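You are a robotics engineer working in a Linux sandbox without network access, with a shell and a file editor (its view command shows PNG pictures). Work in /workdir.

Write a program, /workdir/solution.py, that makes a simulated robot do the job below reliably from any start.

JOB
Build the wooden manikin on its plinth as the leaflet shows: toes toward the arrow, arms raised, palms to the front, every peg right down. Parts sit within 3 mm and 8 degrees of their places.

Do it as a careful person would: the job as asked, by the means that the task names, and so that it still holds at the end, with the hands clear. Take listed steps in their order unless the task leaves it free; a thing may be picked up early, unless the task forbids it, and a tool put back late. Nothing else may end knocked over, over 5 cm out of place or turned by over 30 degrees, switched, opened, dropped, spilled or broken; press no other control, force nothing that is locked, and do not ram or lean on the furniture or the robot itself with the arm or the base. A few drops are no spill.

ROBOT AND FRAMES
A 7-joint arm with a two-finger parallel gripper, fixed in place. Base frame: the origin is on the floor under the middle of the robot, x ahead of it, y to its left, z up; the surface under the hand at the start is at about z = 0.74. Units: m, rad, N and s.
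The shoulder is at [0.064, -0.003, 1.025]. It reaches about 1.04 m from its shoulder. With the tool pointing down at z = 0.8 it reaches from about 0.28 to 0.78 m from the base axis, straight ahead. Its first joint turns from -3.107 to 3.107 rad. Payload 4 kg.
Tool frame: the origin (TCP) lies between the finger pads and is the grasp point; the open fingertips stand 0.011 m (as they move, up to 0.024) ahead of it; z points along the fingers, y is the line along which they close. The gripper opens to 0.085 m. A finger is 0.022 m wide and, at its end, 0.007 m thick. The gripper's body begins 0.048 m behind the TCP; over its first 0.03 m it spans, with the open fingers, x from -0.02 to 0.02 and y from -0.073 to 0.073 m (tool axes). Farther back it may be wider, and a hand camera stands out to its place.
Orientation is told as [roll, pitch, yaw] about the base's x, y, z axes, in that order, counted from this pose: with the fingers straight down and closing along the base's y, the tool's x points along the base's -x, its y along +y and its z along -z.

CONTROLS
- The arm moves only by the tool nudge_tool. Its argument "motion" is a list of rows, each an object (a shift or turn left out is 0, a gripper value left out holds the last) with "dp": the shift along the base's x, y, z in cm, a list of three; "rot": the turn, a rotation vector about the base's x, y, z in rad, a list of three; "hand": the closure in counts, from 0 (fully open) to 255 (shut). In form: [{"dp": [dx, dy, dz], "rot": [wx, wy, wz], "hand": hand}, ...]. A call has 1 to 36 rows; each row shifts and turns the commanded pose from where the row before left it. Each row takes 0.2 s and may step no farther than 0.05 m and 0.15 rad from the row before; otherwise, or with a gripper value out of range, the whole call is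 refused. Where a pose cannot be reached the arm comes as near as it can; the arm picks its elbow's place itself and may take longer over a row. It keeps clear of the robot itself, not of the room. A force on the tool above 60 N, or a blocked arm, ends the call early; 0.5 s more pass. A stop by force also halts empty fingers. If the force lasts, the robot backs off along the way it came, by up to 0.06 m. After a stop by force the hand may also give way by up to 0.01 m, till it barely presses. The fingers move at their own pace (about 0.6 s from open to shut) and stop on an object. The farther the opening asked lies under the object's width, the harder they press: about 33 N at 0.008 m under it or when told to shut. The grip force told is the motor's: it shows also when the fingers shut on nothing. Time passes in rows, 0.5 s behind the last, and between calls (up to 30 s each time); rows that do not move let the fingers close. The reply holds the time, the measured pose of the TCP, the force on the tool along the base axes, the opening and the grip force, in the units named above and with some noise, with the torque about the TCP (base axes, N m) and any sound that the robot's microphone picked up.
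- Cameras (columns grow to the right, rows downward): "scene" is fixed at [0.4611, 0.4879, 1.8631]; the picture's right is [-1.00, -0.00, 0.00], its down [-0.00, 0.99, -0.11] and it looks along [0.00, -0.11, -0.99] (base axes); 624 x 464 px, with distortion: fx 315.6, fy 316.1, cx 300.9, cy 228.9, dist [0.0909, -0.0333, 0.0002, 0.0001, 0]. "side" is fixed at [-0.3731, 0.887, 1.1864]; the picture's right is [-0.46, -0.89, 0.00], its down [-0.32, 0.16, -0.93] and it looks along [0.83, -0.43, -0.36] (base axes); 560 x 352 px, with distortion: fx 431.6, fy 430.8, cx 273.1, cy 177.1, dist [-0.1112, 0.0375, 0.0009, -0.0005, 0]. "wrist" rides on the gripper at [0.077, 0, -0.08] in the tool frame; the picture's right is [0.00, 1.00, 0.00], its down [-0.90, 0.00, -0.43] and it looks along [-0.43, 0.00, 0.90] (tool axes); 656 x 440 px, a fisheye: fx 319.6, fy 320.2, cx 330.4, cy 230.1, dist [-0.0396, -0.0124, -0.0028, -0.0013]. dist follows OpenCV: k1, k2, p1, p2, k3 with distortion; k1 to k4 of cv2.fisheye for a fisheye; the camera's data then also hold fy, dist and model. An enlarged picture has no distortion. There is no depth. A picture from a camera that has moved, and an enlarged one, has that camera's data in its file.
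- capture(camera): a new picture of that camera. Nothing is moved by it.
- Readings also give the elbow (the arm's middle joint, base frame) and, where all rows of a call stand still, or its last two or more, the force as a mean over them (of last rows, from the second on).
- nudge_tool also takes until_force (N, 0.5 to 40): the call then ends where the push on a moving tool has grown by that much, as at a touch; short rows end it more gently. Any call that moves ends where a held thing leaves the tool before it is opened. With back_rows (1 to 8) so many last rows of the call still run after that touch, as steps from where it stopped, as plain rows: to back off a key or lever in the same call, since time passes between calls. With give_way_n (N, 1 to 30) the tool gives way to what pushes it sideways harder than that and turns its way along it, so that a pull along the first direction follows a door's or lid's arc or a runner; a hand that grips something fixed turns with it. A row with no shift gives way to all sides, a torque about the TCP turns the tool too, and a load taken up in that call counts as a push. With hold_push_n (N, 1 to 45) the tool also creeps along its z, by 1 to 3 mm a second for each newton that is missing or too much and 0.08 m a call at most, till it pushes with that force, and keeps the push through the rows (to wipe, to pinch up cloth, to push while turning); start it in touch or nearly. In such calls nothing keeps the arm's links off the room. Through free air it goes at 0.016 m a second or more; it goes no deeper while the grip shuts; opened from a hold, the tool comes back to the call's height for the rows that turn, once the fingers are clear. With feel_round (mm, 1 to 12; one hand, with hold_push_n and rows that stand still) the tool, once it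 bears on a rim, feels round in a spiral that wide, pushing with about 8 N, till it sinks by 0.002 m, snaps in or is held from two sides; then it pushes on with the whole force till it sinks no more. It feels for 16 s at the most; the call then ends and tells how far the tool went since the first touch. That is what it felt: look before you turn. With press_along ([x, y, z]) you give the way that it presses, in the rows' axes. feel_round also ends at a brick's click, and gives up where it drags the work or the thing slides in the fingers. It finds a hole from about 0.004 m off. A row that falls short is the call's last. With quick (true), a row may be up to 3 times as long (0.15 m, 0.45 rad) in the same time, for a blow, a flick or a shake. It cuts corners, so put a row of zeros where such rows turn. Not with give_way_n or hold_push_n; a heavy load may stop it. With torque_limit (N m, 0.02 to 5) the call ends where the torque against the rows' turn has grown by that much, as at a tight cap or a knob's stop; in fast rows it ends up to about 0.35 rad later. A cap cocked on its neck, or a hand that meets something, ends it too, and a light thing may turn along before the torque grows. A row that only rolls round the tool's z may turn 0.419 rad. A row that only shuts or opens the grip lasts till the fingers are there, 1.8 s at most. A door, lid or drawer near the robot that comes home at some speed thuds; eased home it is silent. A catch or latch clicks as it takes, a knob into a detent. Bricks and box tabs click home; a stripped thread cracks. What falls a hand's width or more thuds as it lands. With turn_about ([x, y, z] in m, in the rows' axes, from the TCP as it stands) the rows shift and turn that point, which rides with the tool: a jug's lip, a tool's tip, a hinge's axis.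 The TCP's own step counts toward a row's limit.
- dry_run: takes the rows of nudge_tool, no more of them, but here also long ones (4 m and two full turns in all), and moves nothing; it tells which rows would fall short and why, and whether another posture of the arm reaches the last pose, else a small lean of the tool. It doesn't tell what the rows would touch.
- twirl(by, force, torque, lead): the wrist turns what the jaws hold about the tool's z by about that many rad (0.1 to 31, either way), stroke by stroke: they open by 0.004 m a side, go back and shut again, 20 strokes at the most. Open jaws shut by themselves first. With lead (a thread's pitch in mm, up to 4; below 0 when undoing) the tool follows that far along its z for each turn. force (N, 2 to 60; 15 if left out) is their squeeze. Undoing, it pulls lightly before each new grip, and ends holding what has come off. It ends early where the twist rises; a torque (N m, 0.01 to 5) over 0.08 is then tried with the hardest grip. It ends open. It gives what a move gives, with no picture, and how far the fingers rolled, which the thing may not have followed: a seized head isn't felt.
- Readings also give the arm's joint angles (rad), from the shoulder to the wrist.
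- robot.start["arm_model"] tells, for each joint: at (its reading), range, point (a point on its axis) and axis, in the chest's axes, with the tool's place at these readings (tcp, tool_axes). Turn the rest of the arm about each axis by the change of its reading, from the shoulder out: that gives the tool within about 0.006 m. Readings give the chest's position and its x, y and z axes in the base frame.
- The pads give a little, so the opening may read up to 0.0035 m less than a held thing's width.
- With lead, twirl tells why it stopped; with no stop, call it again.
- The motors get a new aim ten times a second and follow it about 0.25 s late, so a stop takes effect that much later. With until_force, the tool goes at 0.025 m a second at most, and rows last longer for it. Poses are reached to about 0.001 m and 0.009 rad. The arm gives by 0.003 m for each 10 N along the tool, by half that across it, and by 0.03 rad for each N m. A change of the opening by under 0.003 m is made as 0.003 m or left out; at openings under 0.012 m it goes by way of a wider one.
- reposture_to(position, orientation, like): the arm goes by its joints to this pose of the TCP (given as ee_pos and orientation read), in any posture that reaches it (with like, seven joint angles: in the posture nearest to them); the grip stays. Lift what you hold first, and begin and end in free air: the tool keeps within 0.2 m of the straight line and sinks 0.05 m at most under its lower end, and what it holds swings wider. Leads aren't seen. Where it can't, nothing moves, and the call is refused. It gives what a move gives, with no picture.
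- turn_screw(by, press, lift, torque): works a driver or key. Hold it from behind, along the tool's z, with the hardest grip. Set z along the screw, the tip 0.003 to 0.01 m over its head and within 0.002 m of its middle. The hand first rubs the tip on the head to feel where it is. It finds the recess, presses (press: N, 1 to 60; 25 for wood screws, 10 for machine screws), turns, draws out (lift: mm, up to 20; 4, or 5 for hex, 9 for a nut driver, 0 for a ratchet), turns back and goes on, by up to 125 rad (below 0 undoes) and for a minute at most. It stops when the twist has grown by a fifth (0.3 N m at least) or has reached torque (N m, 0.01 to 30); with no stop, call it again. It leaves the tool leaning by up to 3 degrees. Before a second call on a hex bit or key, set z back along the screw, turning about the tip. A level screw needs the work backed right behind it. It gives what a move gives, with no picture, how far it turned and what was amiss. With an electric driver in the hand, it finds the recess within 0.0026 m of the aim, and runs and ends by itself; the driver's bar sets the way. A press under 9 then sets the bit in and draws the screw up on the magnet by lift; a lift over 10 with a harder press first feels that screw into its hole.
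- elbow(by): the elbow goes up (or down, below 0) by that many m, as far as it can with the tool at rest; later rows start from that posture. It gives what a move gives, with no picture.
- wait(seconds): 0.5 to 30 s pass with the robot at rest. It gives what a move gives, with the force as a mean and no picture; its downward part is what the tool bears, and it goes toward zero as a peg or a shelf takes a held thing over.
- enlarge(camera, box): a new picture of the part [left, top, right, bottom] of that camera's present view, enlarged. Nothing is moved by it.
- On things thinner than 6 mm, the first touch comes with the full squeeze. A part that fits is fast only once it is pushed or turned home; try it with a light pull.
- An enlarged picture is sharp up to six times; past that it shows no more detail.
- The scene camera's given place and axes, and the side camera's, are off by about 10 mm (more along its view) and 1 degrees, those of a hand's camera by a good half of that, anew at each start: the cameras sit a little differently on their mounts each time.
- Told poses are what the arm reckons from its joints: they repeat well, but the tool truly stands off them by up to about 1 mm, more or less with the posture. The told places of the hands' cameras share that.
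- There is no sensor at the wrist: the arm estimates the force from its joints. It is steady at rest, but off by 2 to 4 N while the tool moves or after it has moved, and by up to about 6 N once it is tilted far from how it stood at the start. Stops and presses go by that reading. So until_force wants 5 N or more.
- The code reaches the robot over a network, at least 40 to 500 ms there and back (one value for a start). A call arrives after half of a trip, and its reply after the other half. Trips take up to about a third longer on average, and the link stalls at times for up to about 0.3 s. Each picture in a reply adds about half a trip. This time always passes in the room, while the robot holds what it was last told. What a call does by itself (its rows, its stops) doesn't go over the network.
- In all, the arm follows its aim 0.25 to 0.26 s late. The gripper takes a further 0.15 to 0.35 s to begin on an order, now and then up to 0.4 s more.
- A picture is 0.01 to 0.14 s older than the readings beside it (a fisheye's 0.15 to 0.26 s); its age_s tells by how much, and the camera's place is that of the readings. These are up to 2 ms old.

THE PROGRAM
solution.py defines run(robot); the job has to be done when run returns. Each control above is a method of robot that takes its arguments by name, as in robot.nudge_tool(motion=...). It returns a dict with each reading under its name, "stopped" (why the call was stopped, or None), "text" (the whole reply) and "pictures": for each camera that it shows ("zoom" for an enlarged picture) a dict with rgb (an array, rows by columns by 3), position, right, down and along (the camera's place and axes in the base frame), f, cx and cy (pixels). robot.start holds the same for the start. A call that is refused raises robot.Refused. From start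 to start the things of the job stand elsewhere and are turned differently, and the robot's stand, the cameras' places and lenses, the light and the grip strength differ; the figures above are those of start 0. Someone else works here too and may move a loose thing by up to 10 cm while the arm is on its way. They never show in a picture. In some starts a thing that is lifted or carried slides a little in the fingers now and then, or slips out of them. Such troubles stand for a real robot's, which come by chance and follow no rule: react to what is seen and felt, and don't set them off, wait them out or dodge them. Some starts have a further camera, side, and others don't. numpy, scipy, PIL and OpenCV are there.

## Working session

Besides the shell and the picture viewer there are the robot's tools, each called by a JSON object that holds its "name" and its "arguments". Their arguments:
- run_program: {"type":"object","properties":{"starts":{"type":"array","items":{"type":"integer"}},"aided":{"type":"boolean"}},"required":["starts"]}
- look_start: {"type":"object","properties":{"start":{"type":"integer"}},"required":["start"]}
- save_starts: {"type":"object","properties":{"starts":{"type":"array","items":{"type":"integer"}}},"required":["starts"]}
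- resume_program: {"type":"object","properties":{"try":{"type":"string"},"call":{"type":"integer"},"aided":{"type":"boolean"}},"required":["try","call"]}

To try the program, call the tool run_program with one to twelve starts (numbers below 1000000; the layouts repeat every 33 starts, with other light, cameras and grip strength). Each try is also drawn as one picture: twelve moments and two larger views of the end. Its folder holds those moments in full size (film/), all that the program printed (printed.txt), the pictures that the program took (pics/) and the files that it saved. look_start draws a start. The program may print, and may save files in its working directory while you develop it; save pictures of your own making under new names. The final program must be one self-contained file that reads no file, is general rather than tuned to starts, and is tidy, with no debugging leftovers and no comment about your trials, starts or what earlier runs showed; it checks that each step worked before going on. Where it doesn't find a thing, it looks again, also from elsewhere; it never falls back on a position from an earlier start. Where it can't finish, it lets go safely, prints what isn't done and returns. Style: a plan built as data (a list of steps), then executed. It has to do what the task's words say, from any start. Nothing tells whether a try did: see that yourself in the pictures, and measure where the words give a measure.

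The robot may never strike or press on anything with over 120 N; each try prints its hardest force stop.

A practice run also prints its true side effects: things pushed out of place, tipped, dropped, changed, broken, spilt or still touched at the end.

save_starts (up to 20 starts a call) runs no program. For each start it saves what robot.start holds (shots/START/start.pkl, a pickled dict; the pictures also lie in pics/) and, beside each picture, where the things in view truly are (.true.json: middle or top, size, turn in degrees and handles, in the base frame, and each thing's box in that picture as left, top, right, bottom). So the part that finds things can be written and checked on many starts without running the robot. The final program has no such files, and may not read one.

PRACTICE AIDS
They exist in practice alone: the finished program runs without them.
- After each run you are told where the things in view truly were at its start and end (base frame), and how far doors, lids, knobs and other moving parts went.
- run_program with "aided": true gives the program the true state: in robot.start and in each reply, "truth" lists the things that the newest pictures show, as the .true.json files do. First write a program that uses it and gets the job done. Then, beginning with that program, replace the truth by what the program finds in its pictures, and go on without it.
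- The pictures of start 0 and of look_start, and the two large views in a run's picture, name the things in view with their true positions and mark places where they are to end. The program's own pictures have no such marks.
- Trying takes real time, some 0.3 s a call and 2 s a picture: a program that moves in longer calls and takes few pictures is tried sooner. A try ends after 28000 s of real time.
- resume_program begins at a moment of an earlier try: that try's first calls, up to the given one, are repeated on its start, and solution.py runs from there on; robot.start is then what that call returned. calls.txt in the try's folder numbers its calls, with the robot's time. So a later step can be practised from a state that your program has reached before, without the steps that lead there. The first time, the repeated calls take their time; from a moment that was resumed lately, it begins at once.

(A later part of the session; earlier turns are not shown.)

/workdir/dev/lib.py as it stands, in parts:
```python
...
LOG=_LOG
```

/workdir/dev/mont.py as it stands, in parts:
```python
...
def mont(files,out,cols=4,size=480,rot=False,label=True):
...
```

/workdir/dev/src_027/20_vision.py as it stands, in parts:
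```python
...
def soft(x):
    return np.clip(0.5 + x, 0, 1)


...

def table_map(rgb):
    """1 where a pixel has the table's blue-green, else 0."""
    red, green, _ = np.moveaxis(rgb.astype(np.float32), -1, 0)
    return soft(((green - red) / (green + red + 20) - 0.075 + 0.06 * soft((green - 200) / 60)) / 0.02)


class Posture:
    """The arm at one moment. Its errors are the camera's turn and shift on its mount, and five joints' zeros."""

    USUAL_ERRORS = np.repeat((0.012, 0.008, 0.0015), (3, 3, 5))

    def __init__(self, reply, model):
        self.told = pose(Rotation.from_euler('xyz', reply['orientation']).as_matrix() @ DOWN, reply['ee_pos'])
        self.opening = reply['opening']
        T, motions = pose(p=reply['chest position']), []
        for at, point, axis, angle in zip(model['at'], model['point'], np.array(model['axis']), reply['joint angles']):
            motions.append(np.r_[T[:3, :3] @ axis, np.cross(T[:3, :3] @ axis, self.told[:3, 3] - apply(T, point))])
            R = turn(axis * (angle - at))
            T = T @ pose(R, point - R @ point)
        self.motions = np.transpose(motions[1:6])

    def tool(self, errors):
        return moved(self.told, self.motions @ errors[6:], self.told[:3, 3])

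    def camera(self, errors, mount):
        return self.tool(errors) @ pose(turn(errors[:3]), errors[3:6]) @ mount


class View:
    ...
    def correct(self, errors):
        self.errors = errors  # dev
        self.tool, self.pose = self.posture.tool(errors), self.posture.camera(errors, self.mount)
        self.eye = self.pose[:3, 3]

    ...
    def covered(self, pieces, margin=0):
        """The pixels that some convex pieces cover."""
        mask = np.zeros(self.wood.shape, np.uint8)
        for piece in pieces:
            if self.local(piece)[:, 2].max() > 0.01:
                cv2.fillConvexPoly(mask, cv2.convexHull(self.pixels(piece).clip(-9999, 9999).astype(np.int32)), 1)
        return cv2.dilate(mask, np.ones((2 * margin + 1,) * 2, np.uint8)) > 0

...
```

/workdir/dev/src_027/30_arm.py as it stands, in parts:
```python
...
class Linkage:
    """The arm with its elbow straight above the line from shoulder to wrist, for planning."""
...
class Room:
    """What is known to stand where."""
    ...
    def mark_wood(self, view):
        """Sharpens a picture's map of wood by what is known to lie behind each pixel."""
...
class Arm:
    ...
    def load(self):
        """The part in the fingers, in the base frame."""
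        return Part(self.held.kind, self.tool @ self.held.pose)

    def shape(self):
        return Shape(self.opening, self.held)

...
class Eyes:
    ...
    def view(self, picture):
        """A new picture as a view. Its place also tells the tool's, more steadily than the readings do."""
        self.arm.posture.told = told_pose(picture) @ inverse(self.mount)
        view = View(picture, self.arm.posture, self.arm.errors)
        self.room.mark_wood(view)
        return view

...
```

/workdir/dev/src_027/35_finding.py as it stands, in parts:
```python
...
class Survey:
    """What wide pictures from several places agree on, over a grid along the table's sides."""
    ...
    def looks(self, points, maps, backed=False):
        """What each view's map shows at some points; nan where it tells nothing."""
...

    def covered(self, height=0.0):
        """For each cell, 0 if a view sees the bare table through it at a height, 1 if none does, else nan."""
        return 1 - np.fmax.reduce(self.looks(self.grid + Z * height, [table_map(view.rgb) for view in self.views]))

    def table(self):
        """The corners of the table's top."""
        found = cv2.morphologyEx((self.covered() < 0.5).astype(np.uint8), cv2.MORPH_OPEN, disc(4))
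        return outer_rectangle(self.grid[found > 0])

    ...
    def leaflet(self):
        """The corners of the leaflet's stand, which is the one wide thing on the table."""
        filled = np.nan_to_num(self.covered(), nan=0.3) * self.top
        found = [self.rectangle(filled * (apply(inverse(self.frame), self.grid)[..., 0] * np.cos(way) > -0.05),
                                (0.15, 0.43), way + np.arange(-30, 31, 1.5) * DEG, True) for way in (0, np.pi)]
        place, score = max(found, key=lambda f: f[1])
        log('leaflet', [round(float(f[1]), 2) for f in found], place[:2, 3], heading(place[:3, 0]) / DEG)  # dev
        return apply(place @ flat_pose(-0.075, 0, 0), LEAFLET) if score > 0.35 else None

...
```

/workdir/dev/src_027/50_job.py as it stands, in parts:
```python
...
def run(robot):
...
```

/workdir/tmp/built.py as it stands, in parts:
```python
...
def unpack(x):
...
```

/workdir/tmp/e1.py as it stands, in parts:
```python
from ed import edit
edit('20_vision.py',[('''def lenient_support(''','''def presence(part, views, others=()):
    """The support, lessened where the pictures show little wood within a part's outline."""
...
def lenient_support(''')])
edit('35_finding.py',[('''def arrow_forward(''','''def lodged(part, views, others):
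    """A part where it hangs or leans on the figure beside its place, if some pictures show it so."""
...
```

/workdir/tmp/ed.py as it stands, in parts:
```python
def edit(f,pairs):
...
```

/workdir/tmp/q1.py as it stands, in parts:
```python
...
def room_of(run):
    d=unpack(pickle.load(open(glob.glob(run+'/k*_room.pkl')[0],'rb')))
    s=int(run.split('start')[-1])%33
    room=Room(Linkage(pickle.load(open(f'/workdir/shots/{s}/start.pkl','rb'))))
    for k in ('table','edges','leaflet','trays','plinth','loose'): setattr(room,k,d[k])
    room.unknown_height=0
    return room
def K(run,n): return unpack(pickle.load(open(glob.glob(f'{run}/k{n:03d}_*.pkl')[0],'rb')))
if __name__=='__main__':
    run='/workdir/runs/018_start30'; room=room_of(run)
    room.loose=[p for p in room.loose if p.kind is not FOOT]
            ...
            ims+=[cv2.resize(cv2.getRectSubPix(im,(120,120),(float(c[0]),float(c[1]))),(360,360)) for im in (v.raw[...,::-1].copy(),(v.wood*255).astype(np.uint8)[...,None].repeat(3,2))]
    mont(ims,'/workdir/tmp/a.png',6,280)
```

```bash
cd /workdir/tmp; cat > l1.py <<'E'
from q1 import *
def wide(run):
    corners,views=unpack(pickle.load(open(sorted(glob.glob(run+'/k*_wide.pkl'))[0],'rb')))
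    s=int(run.split('start')[-1])%33
    room=Room(Linkage(pickle.load(open(f'/workdir/shots/{s}/start.pkl','rb'))))
    d=unpack(pickle.load(open(glob.glob(run+'/k*_room.pkl')[0],'rb')))
    for v in views: v.correct(d['errors'])
    room.edges=d['edges']
    return room,corners,views,d
if __name__=='__main__':
    ims=[]
    for r in ('027_start202','027_start207','024_start106','027_start200'):
        room,corners,views,d=wide('/workdir/runs/'+r)
        sv=Survey(room,corners,views)
        v=max(views,key=lambda v:np.percentile(v.rgb[:200,150:500].min(2),60))
        red,green,blue=np.moveaxis(v.rgb.astype(float),-1,0)
        ims+=[v.raw[...,::-1].copy(),cv2.applyColorMap(np.clip((green-red)/(green+red+20)/0.3*255,0,255).astype(np.uint8),cv2.COLORMAP_JET),(table_map(v.rgb)*255).astype(np.uint8)[...,None].repeat(3,2)]
        ims.append(cv2.rotate((np.nan_to_num(sv.covered(),nan=.3)*255).astype(np.uint8),cv2.ROTATE_90_COUNTERCLOCKWISE)[...,None].repeat(3,2))
    mont(ims,'/workdir/tmp/a.png',4,440)
E
python3 l1.py; cat ../dev/mont.py
```

```text
import sys,cv2,numpy as np,glob
def mont(files,out,cols=4,size=480,rot=False,label=True):
    ims=[]
    for f in files:
        im=cv2.imread(f) if isinstance(f,str) else f
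        if rot: im=im[::-1,::-1]
        s=size/max(im.shape[:2]); im=cv2.resize(im,None,fx=s,fy=s,interpolation=cv2.INTER_AREA)
        c=np.zeros((size,size,3),np.uint8); c[:im.shape[0],:im.shape[1]]=im[:size,:size]
        if label and isinstance(f,str): cv2.putText(c,f.split('/')[-1][:-4],(3,14),0,.5,(0,0,255),1)
        ims.append(c)
    while len(ims)%cols: ims.append(np.zeros_like(ims[0]))
    cv2.imwrite(out,np.vstack([np.hstack(ims[i:i+cols]) for i in range(0,len(ims),cols)]))
if __name__=='__main__':
    mont(sys.argv[4:],sys.argv[1],int(sys.argv[2]),abs(int(sys.argv[3])),int(sys.argv[3])<0)
```

View /workdir/tmp/a.png

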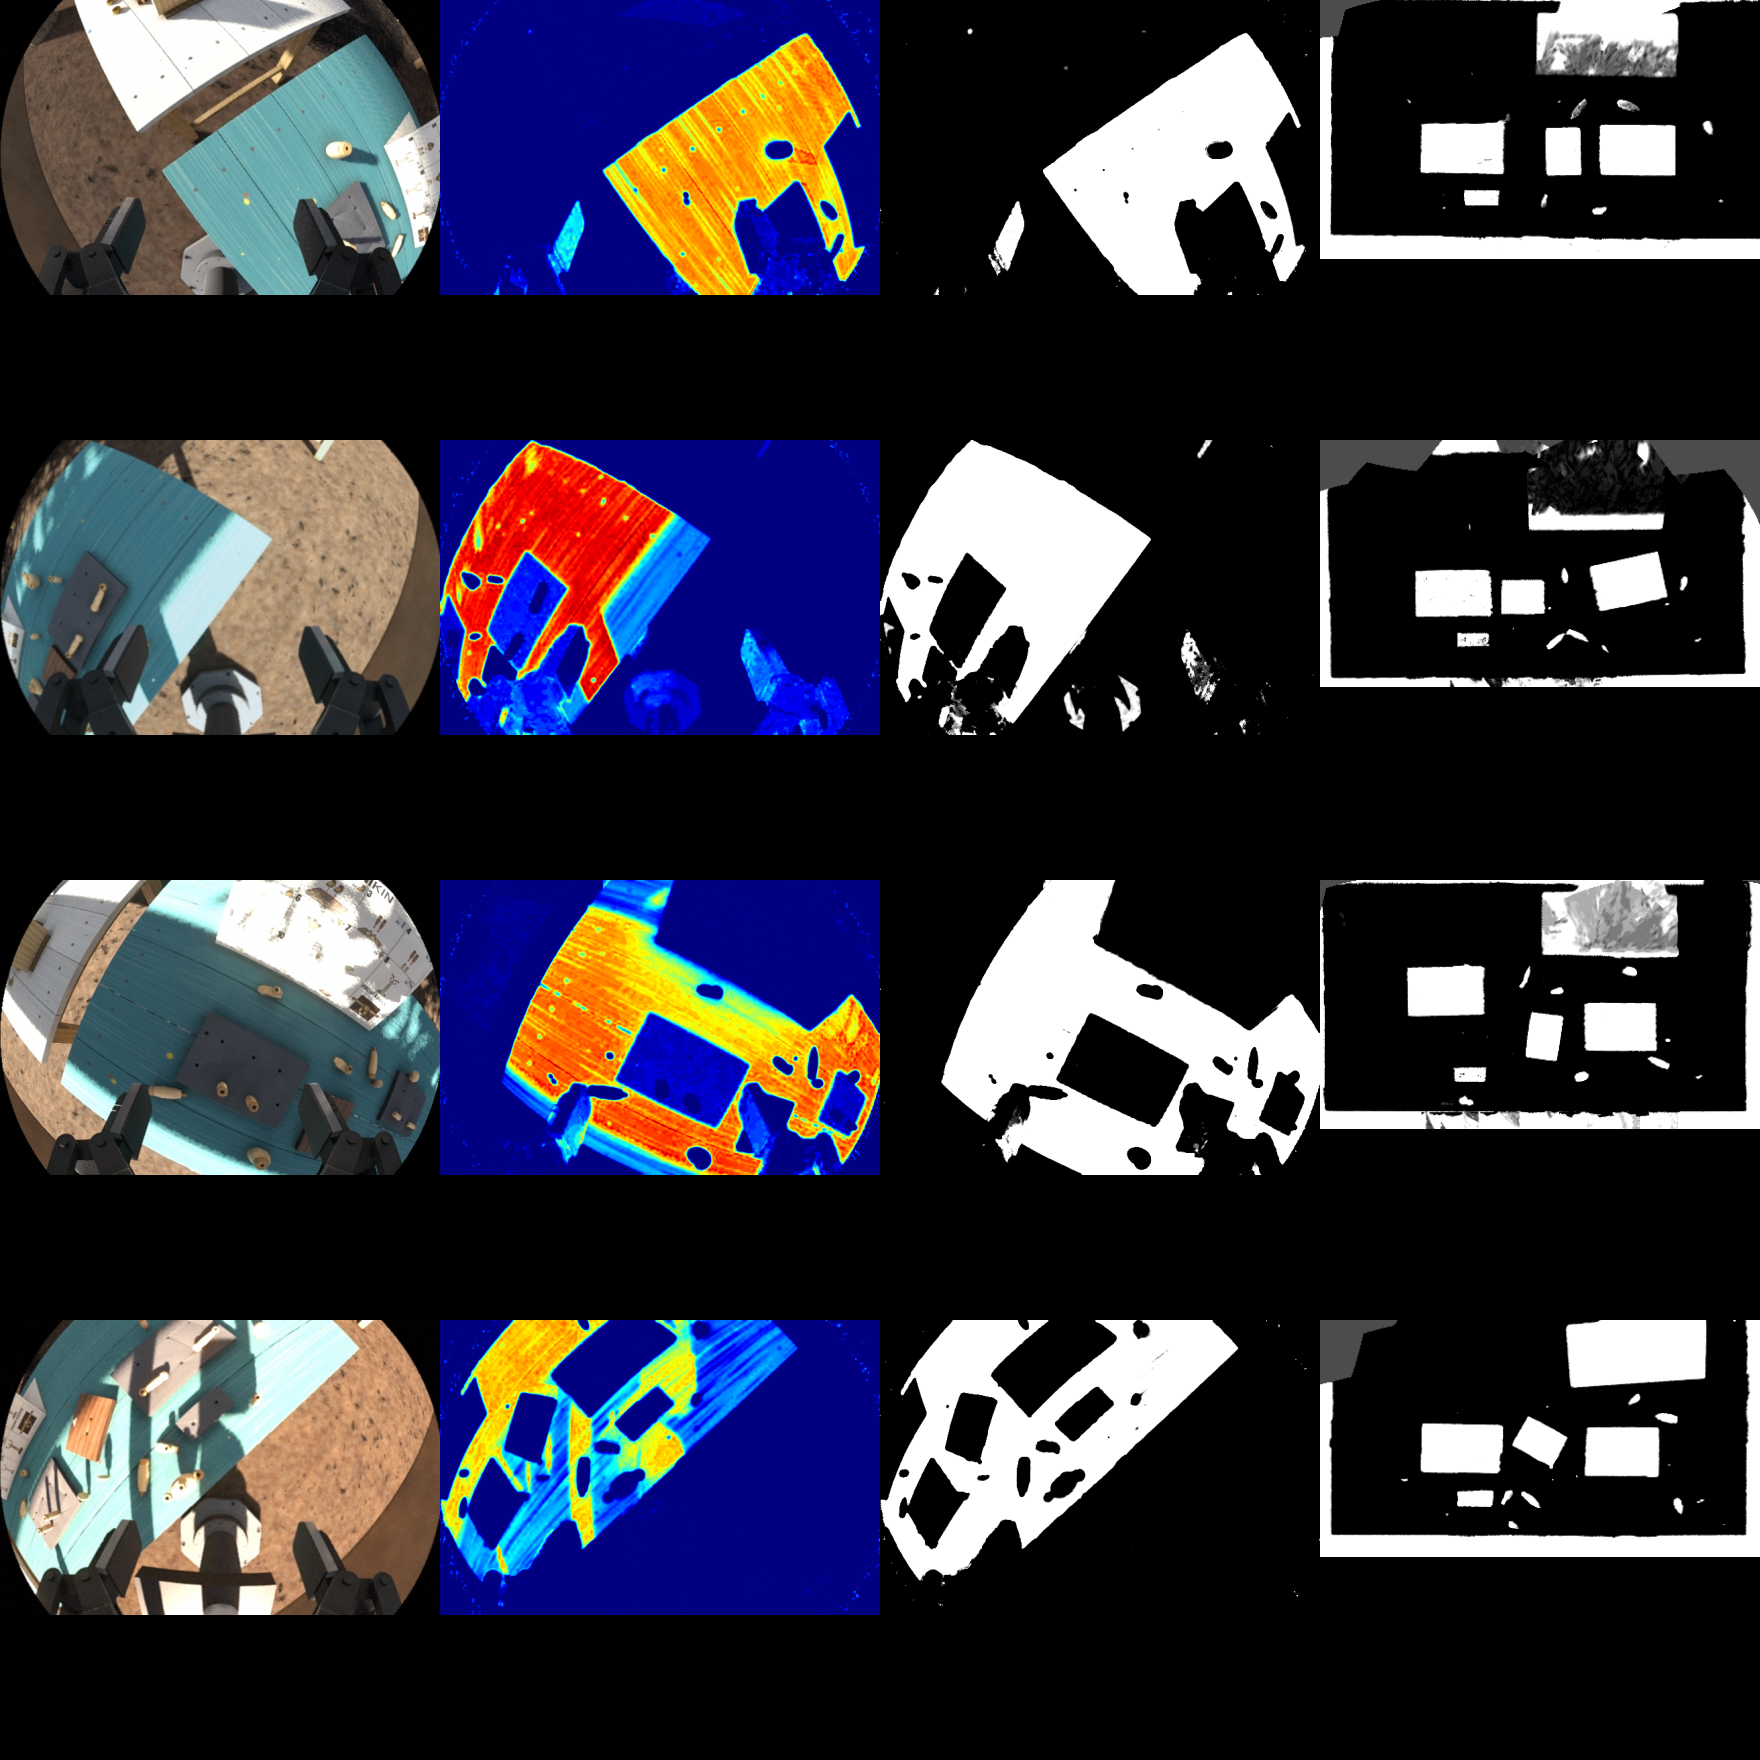

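```bash
cd /workdir/tmp; ls ../runs/*/k001_wide.pkl | wc -l; cat > l2.py <<'E'
import os; os.environ['OMP_NUM_THREADS']=os.environ['OPENBLAS_NUM_THREADS']='1'
from l1 import *
cv2.setNumThreads(1)
def strict(rgb):
    red, green, _ = np.moveaxis(rgb.astype(np.float32), -1, 0)
    return soft(((green - red) / (green + red + 20) - 0.075 + 0.03 * soft((green - 200) / 60)) / 0.02)
runs=sorted(os.path.dirname(f) for f in glob.glob('/workdir/runs/02[4-7]*/k001_wide.pkl'))
for run in runs[int(sys.argv[1])::2]:
    room,corners,views,d=wide(run); sv=Survey(room,corners,views)
    L=int(run.split('start')[-1])%33
    true=unpack(pickle.load(open(f'/workdir/rooms/{L}.pkl','rb')))['leaflet']
    maps={'l':[table_map(v.rgb) for v in views],'s':[strict(v.rgb) for v in views]}
    out={}
    for k,h in (('l',0),('s',0),('s',.08)):
        out[k,h]=1-np.fmax.reduce(sv.looks(sv.grid+Z*h,maps[k]))
    pickle.dump((sv.frame,sv.grid.astype(np.float32),sv.top,out,true),open(f'leaf_{run.split("/")[-1]}.pkl','wb'))
E
time (python3 l2.py 0 2>&1 | tail -3 & python3 l2.py 1 2>&1 | tail -3; wait); cat > l3.py <<'E'
from q1 import *
ims=[]
for f in sorted(glob.glob('leaf_*.pkl')):
    frame,grid,top,out,true=pickle.load(open(f,'rb'))
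    im=np.dstack([np.nan_to_num(m,nan=.3)*top for m in out.values()]); im=cv2.rotate((im*255).astype(np.uint8),cv2.ROTATE_90_COUNTERCLOCKWISE)
    cv2.putText(im,f[5:-4].replace('_start',' '),(5,im.shape[0]-8),0,.8,(0,255,255),2); ims.append(cv2.resize(im,(300,170)))
while len(ims)%6: ims.append(ims[0]*0)
cv2.imwrite('a.png',np.vstack([np.hstack(ims[i:i+6]) for i in range(0,len(ims),6)]))
E
python3 l3.py
```

```text
71
real	0m22.030s
user	0m40.691s
sys	0m0.943s
```

View /workdir/tmp/a.png

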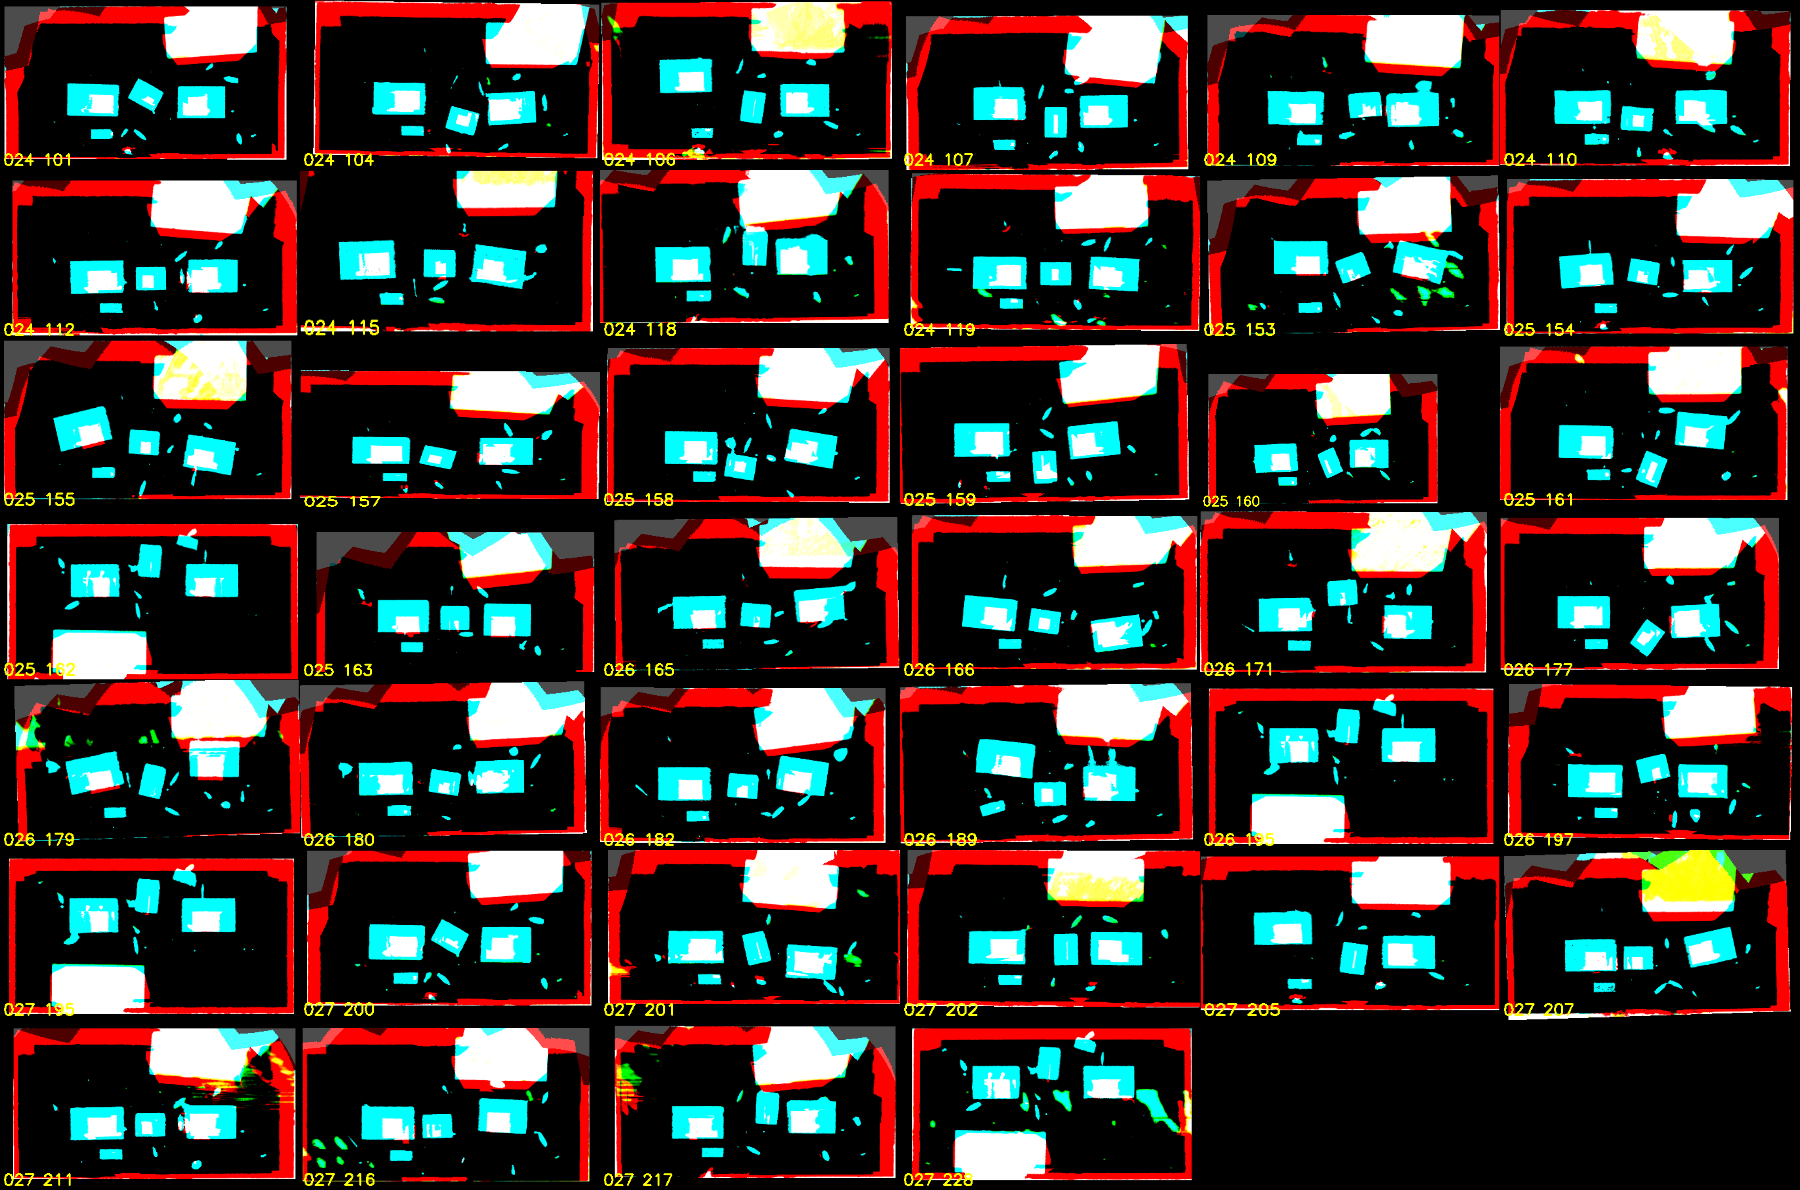

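```bash
cd /workdir/tmp; cat > e2.py <<'E'
from ed import edit
edit('20_vision.py',[(('def table_map(rgb):','class Posture'),'''def table_map(rgb, paling=0.06):
    """1 where a pixel has the table's blue-green, else 0; paling is how much of its colour it may lose in the sun."""
    red, green, _ = np.moveaxis(rgb.astype(np.float32), -1, 0)
    return soft(((green - red) / (green + red + 20) - 0.075 + paling * soft((green - 200) / 60)) / 0.02)


''')])
edit('35_finding.py',[('def covered(self, height=0.0):','def covered(self, height=0.0, paling=0.06):'),
('[table_map(view.rgb) for view in self.views]))','[table_map(view.rgb, paling) for view in self.views]))'),
('''which is the one wide thing on the table."""
        filled = np.nan_to_num(self.covered(), nan=0.3) * self.top
''','''which is the one wide and high thing on the table."""
        low, high = (self.covered(height, 0.03) for height in (0, 0.08))
        filled = np.nan_to_num(low, nan=0.3) * (0.3 + 0.7 * np.nan_to_num(high, nan=1)) * self.top
''')])
E
python3 e2.py; cat > l4.py <<'E'
import os; os.environ['OMP_NUM_THREADS']=os.environ['OPENBLAS_NUM_THREADS']='1'
from l1 import *
import lib,io
cv2.setNumThreads(1)
runs=sorted(os.path.dirname(f) for f in glob.glob('/workdir/runs/0[12]*/k001_wide.pkl'))[-60:]
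for run in runs[int(sys.argv[1])::2]:
    try: room,corners,views,d=wide(run)
    except Exception as e: continue
    sv=Survey(room,corners,views); L=int(run.split('start')[-1])%33
    true=unpack(pickle.load(open(f'/workdir/rooms/{L}.pkl','rb')))['leaflet']
    LOG[0]=io.StringIO(); got=sv.leaflet()
    print(run.split('/')[-1].replace('_start',' '),LOG[0].getvalue().split(']')[0][9:],'%.0f'%(np.linalg.norm(got-true,axis=1).max()*1e3),end='; ')
E
(python3 l4.py 0 > o1.txt 2>&1 & python3 l4.py 1 > o2.txt 2>&1; wait); cat o1.txt o2.txt; rm leaf_*.pkl
```

```text
017 0 [0.88, 0.34 3; 017 12 [0.8, 0.45 3; 017 15 [0.83, 0.41 0; 017 3 [0.91, 0.38 4; 018 12 [0.83, 0.35 3; 018 17 [0.84, 0.3 1; 018 21 [0.93, 0.29 10; 018 30 [0.29, 0.89 4; 018 32 [0.92, 0.32 6; 024 101 [0.92, 0.32 7; 024 106 [0.92, 0.31 0; 024 109 [0.94, 0.37 4; 024 112 [0.92, 0.39 3; 024 118 [0.78, 0.34 3; 025 153 [0.88, 0.32 3; 025 155 [0.92, 0.26 3; 025 158 [0.88, 0.35 8; 025 160 [0.92, 0.31 3; 025 162 [0.26, 0.89 0; 026 165 [0.89, 0.29 2; 026 171 [0.87, 0.28 2; 026 179 [0.84, 0.28 10; 026 182 [0.84, 0.3 5; 026 195 [0.29, 0.9 7; 027 195 [0.29, 0.9 7; 027 201 [0.9, 0.34 8; 027 205 [0.92, 0.33 12; 027 211 [0.78, 0.39 3; 027 217 [0.84, 0.33 8; 017 1 [0.82, 0.38 0; 017 14 [0.87, 0.35 0; 017 17 [0.82, 0.33 0; 017 6 [0.85, 0.32 0; 018 14 [0.9, 0.32 1; 018 18 [0.86, 0.37 0; 018 22 [0.82, 0.32 3; 018 24 [0.86, 0.33 8; 018 31 [0.89, 0.34 3; 024 104 [0.9, 0.37 9; 024 107 [0.87, 0.32 0; 024 110 [0.91, 0.33 7; 024 115 [0.87, 0.31 3; 024 119 [0.92, 0.33 6; 025 154 [0.82, 0.3 0; 025 157 [0.87, 0.37 6; 025 159 [0.89, 0.33 3; 025 161 [0.94, 0.28 0; 025 163 [0.91, 0.34 6; 026 166 [0.83, 0.33 3; 026 177 [0.84, 0.38 2; 026 180 [0.84, 0.38 3; 026 189 [0.83, 0.3 9; 026 197 [0.93, 0.36 4; 027 200 [0.93, 0.36 7; 027 202 [0.91, 0.33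 8; 027 207 [0.93, 0.36 2; 027 216 [0.84, 0.36 3; 027 228 [0.31, 0.89 2; 
```

```bash
cd /workdir; grep -v "stopped: touch\|lead " runs/027_start200/log.txt | awk '$1<1750' | grep -v " heap " | sed 's/  */ /g' | cut -c1-100 | awk 'NR>12' | head -75; grep " == \|TROUBLE" runs/027_start200/log.txt | cut -c1-50
```

```text
 222 spot [ 78.55 481.36] hips [ 78.77 479.55 769.45] 0.76
 240 spot [250.43 458.86] thigh [270.78 443.28 772.9 ] 0.14
 271 spot [312.18 400.95] head [297.06 430.7 760.89] 0.16
 304 spot [363.88 323.03] hand [364.82 320.73 763.8 ] 0.88
 322 spot [424.89 169.08] thigh [411.62 169.04 751.6 ] 0.81
 340 spot [401.79 77.18] chest [403.82 77.26 775.09] 0.79
 360 spot [470.3 120.06] foot [471.41 122.35 755.06] 0.75
 378 spot [594.9 148.3] upper arm [599.27 148.79 766.89] 0.87
 400 spot [690.96 52.69] upper arm [695.18 44.65 770.39] 0.32
 425 spot [695.18 44.65] upper arm [698.84 48.84 768.08] 0.38
 454 spot [730.93 -63.82] head [728.42 -61.54 771.94] 0.86
 489 spot [566.06 -50.25] forearm [565.51 -49.02 769.48] 0.87
 507 spot [670.86 76.31] upper arm [695.3 44.79 770.05] 0.32
 532 spot [695.3 44.79] upper arm [696.8 46.01 768.23] 0.37
 564 spot [717.93 33.07] upper arm [699.4 43.8 762.62] 0.31
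 586 spot [699.4 43.8] upper arm [700.81 49.41 765.58] 0.45
 617 spot [588.94 135.08] upper arm [600.54 139.26 759.67] 0.20
 645 spot [408.45 260.78] hand [408.85 260.39 764.23] 0.79
 662 spot [766.08 200.49] forearm [766.23 201.18 769.96] 0.83
 680 spot [709.98 70.41] upper arm [698.12 47.17 767.03] 0.33
 704 spot [698.12 47.17] upper arm [700.52 49.48 766.14] 0.37
 733 spot [648.99 96.07] upper arm [688.03 50.09 767.61] 0.16
 759 spot [343.41 380.38] upper arm [313.34 410.39 753.65] 0.23
 810 leaflet [0.96, 0.7] [0.49 0.72] 40.500009180362014
 810 long tray 0.96 [678.31 129.2 748.58] [-0.18 -0.64 0. ]
 810 short tray 0.95 [317.75 475.16 748.58] [-0.12 1.67 0. ]
 810 small tray 0.93 [541.23 47.03 748.58] [ 0.63 -0.08 0. ]
 837 spot [288.23 428.5 ] upper arm [277.68 445.13 759.42] 0.12
 860 spot [316.82 399.75] upper arm [300.09 416.88 773.97] 0.16
 880 spot [254.25 455.56] upper arm [277.8 445.34 756.1 ] 0.23
 901 spot [262.64 489.26] upper arm [262.75 459.39 753.99] 0.35
 921 spot [262.75 459.39] upper arm [278.07 448.46 757.2 ] 0.13
 954 spot [589.01 135.41] upper arm [597.75 138.6 758.63] 0.22
 977 spot [691.11 53.55] upper arm [699.23 44.46 763.35] 0.29
 999 spot [670.84 77.38] upper arm [695.24 44.9 770.25] 0.31
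1023 spot [695.24 44.9 ] upper arm [701.24 49.35 765.28] 0.39
1051 spot [716.4 32.26] upper arm [695.26 44.82 769.85] 0.34
1074 spot [695.26 44.82] upper arm [703.56 48.43 761.64] 0.38
1102 spot [710.96 68.47] upper arm [700.96 48.4 765.29] 0.32
1120 spot [700.96 48.4 ] upper arm [698.34 47.93 768.05] 0.39
1144 spot [650.15 98.45] upper arm [698.5 47.74 753.38] 0.34
1162 spot [698.5 47.74] upper arm [699.64 44.75 762.86] 0.24
1216 leaflet [0.96, 0.71] [0.49 0.72] 40.500009180362014
1216 long tray 0.97 [678.63 129.76 748.58] [ 0.14 -0.08 0. ]
1216 short tray 0.94 [317.77 475.35 748.58] [-2.22 -0.26 0. ]
1216 small tray 0.93 [541.32 47.1 748.58] [ 0.71 -0.01 0. ]
1245 spot [692.02 47.66] upper arm [698.86 43.27 762.84] 0.30
1269 spot [698.86 43.27] upper arm [700.95 48.26 764.49] 0.34
1299 spot [673.65 73.62] upper arm [701.8 47.51 762.84] 0.41
1320 spot [701.8 47.51] upper arm [697.8 47.08 767.83] 0.41
1348 spot [720.61 33.36] upper arm [699.71 48.45 766.04] 0.38
1372 spot [699.71 48.45] upper arm [702.97 48.35 762.16] 0.40
1400 spot [587.61 138.07] upper arm [600.46 139.26 759.76] 0.22
1424 spot [709.34 69.77] upper arm [697.99 52.13 778.07] 0.41
1447 spot [697.99 52.13] upper arm [697.77 48.28 769.35] 0.36
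1480 spot [282.61 435.85] upper arm [288.42 433.06 768.37] 0.15
1503 spot [307.84 404.17] upper arm [300.72 434.7 755.8 ] 0.15
1524 spot [249.68 459.27] upper arm [279.99 442.78 754.11] 0.20
1546 spot [260.15 493.46] upper arm [267.68 464.02 747.06] 0.13
1567 spot [ 41.17 538.19]
1567 explored; missing ['upper arm'] surveys 3 [-0.17 6.76 -7.15 -1.53 2.68 7.69 -1.5 0.45 0.31 -0.3
1567 == right foot cost 0.84 final w 15.8 tilts 1 15 tcp [-0. 3.22 33.23]
1575 at pick [-0.16 -0.02 -0.21] [ 0.43 -0.05 0.03] 0.94
1582 open 6.2 [ 0.13 -0.47 -0.38]
1583 closed 15.7 for 15.8 [0.6 0.5 0.3] 35.2
1594 seek [ 0. -0. 0.] [0. 0. 0.] 0.49
1594 seek [-0.2 0.4 0.23] [0.69 0.73 1.04] 0.88
1594 seek [-0.65 0.43 0.78] [0.54 1.39 0.72] 0.89
1594 socket plinth [-0.17 0.32 0.31] [ 0.1 -0.19 -0.03] 0.93
1599 lined up 0 [-0.05 0.29 0.96] [-0.16 -0.34 0.01]
1599 seek [-0. -0. 0.] [0. 0. 0.] 0.65
1599 seek [-0.26 0.03 0.17] [-0.29 -0.97 -0.58] 0.71
1599 seek [-1.05 0.03 1.02] [-0.4 -0.76 -0.94] 0.76
1599 slid? 0.9 mm, 0.65 -> 0.76
1603 lined up 0 [-0.06 0.29 0.97] [-0.16 -0.34 0.01]
1567 == right foot cost 0.84 final w 15.8 tilts 1 
1668 == left foot cost 0.79 final w 15.8 tilts 17 
1732 == right shin cost 0.00 final w 18.0 tilts 0 
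1813 == left shin cost 0.00 final w 18.0 tilts 0 0
1897 == right thigh cost 1.34 final w 24.3 tilts 2
1980 == left thigh cost 1.85 final w 24.2 tilts 18
2062 == hips cost 0.18 final w 36.0 tilts 15 15 tc
2081 TROUBLE the hips is not where it was
2140 == hips cost 1.06 final w 58.2 tilts 9 30 tcp
2220 == chest cost 0.06 final w 36.0 tilts 15 15 t
2290 == head cost 0.24 final w 33.2 tilts 0 0 tcp 
2369 == left upper arm cost 0.42 final w 16.2 tilt
```

```bash
cd /workdir/tmp; ls ../runs/027_start200 | sed -n 4,16p | tr '\n' ' '; cat > m1.py <<'E'
from q1 import *
run='/workdir/runs/027_start200'; room=room_of(run)
ims=[]
for n in (3,6):
    spot,views=K(run,n); print(spot)
    for v in views[:4]:
        room.mark_wood(v); ims+=[v.raw[...,::-1].copy(),(v.wood*255).astype(np.uint8)[...,None].repeat(3,2)]
mont(ims,'/workdir/tmp/a.png',4,400)
v=views[0]; print(v.rgb[::60,::60].reshape(-1,3)[:60].tolist())
E
python3 m1.py
```

```text
k001_wide.pkl k002_plinth.pkl k003_miss.pkl k004_miss.pkl k005_miss.pkl k006_miss.pkl k007_miss.pkl k008_miss.pkl k009_miss.pkl k010_miss.pkl k011_miss.pkl k012_miss.pkl k013_wide.pkl [0.283 0.434 0.764]
[0.695 0.045 0.77 ]
[[145, 129, 117], [175, 156, 143], [176, 159, 143], [39, 39, 40], [31, 47, 50], [38, 59, 61], [38, 63, 67], [39, 65, 68], [46, 72, 76], [40, 68, 69], [48, 73, 75], [144, 128, 116], [177, 158, 144], [177, 158, 143], [177, 158, 143], [47, 46, 47], [50, 49, 49], [37, 39, 39], [35, 50, 49], [35, 56, 58], [38, 62, 62], [41, 66, 68], [148, 132, 120], [177, 158, 143], [177, 155, 143], [176, 157, 144], [49, 48, 50], [68, 61, 58], [179, 158, 143], [181, 160, 145], [181, 162, 147], [40, 37, 37], [43, 67, 67], [151, 135, 123], [156, 140, 128], [160, 143, 130], [165, 148, 135], [48, 46, 46], [49, 44, 45], [167, 148, 133], [165, 146, 132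], [148, 131, 118], [30, 47, 48], [47, 69, 67], [154, 137, 125], [164, 146, 133], [169, 150, 138], [171, 152, 139], [49, 45, 47], [252, 240, 206], [252, 242, 212], [52, 45, 43], [54, 49, 50], [37, 55, 54], [41, 66, 68], [156, 138, 127], [171, 152, 139], [177, 158, 145], [181, 160, 145], [47, 42, 42]]
```

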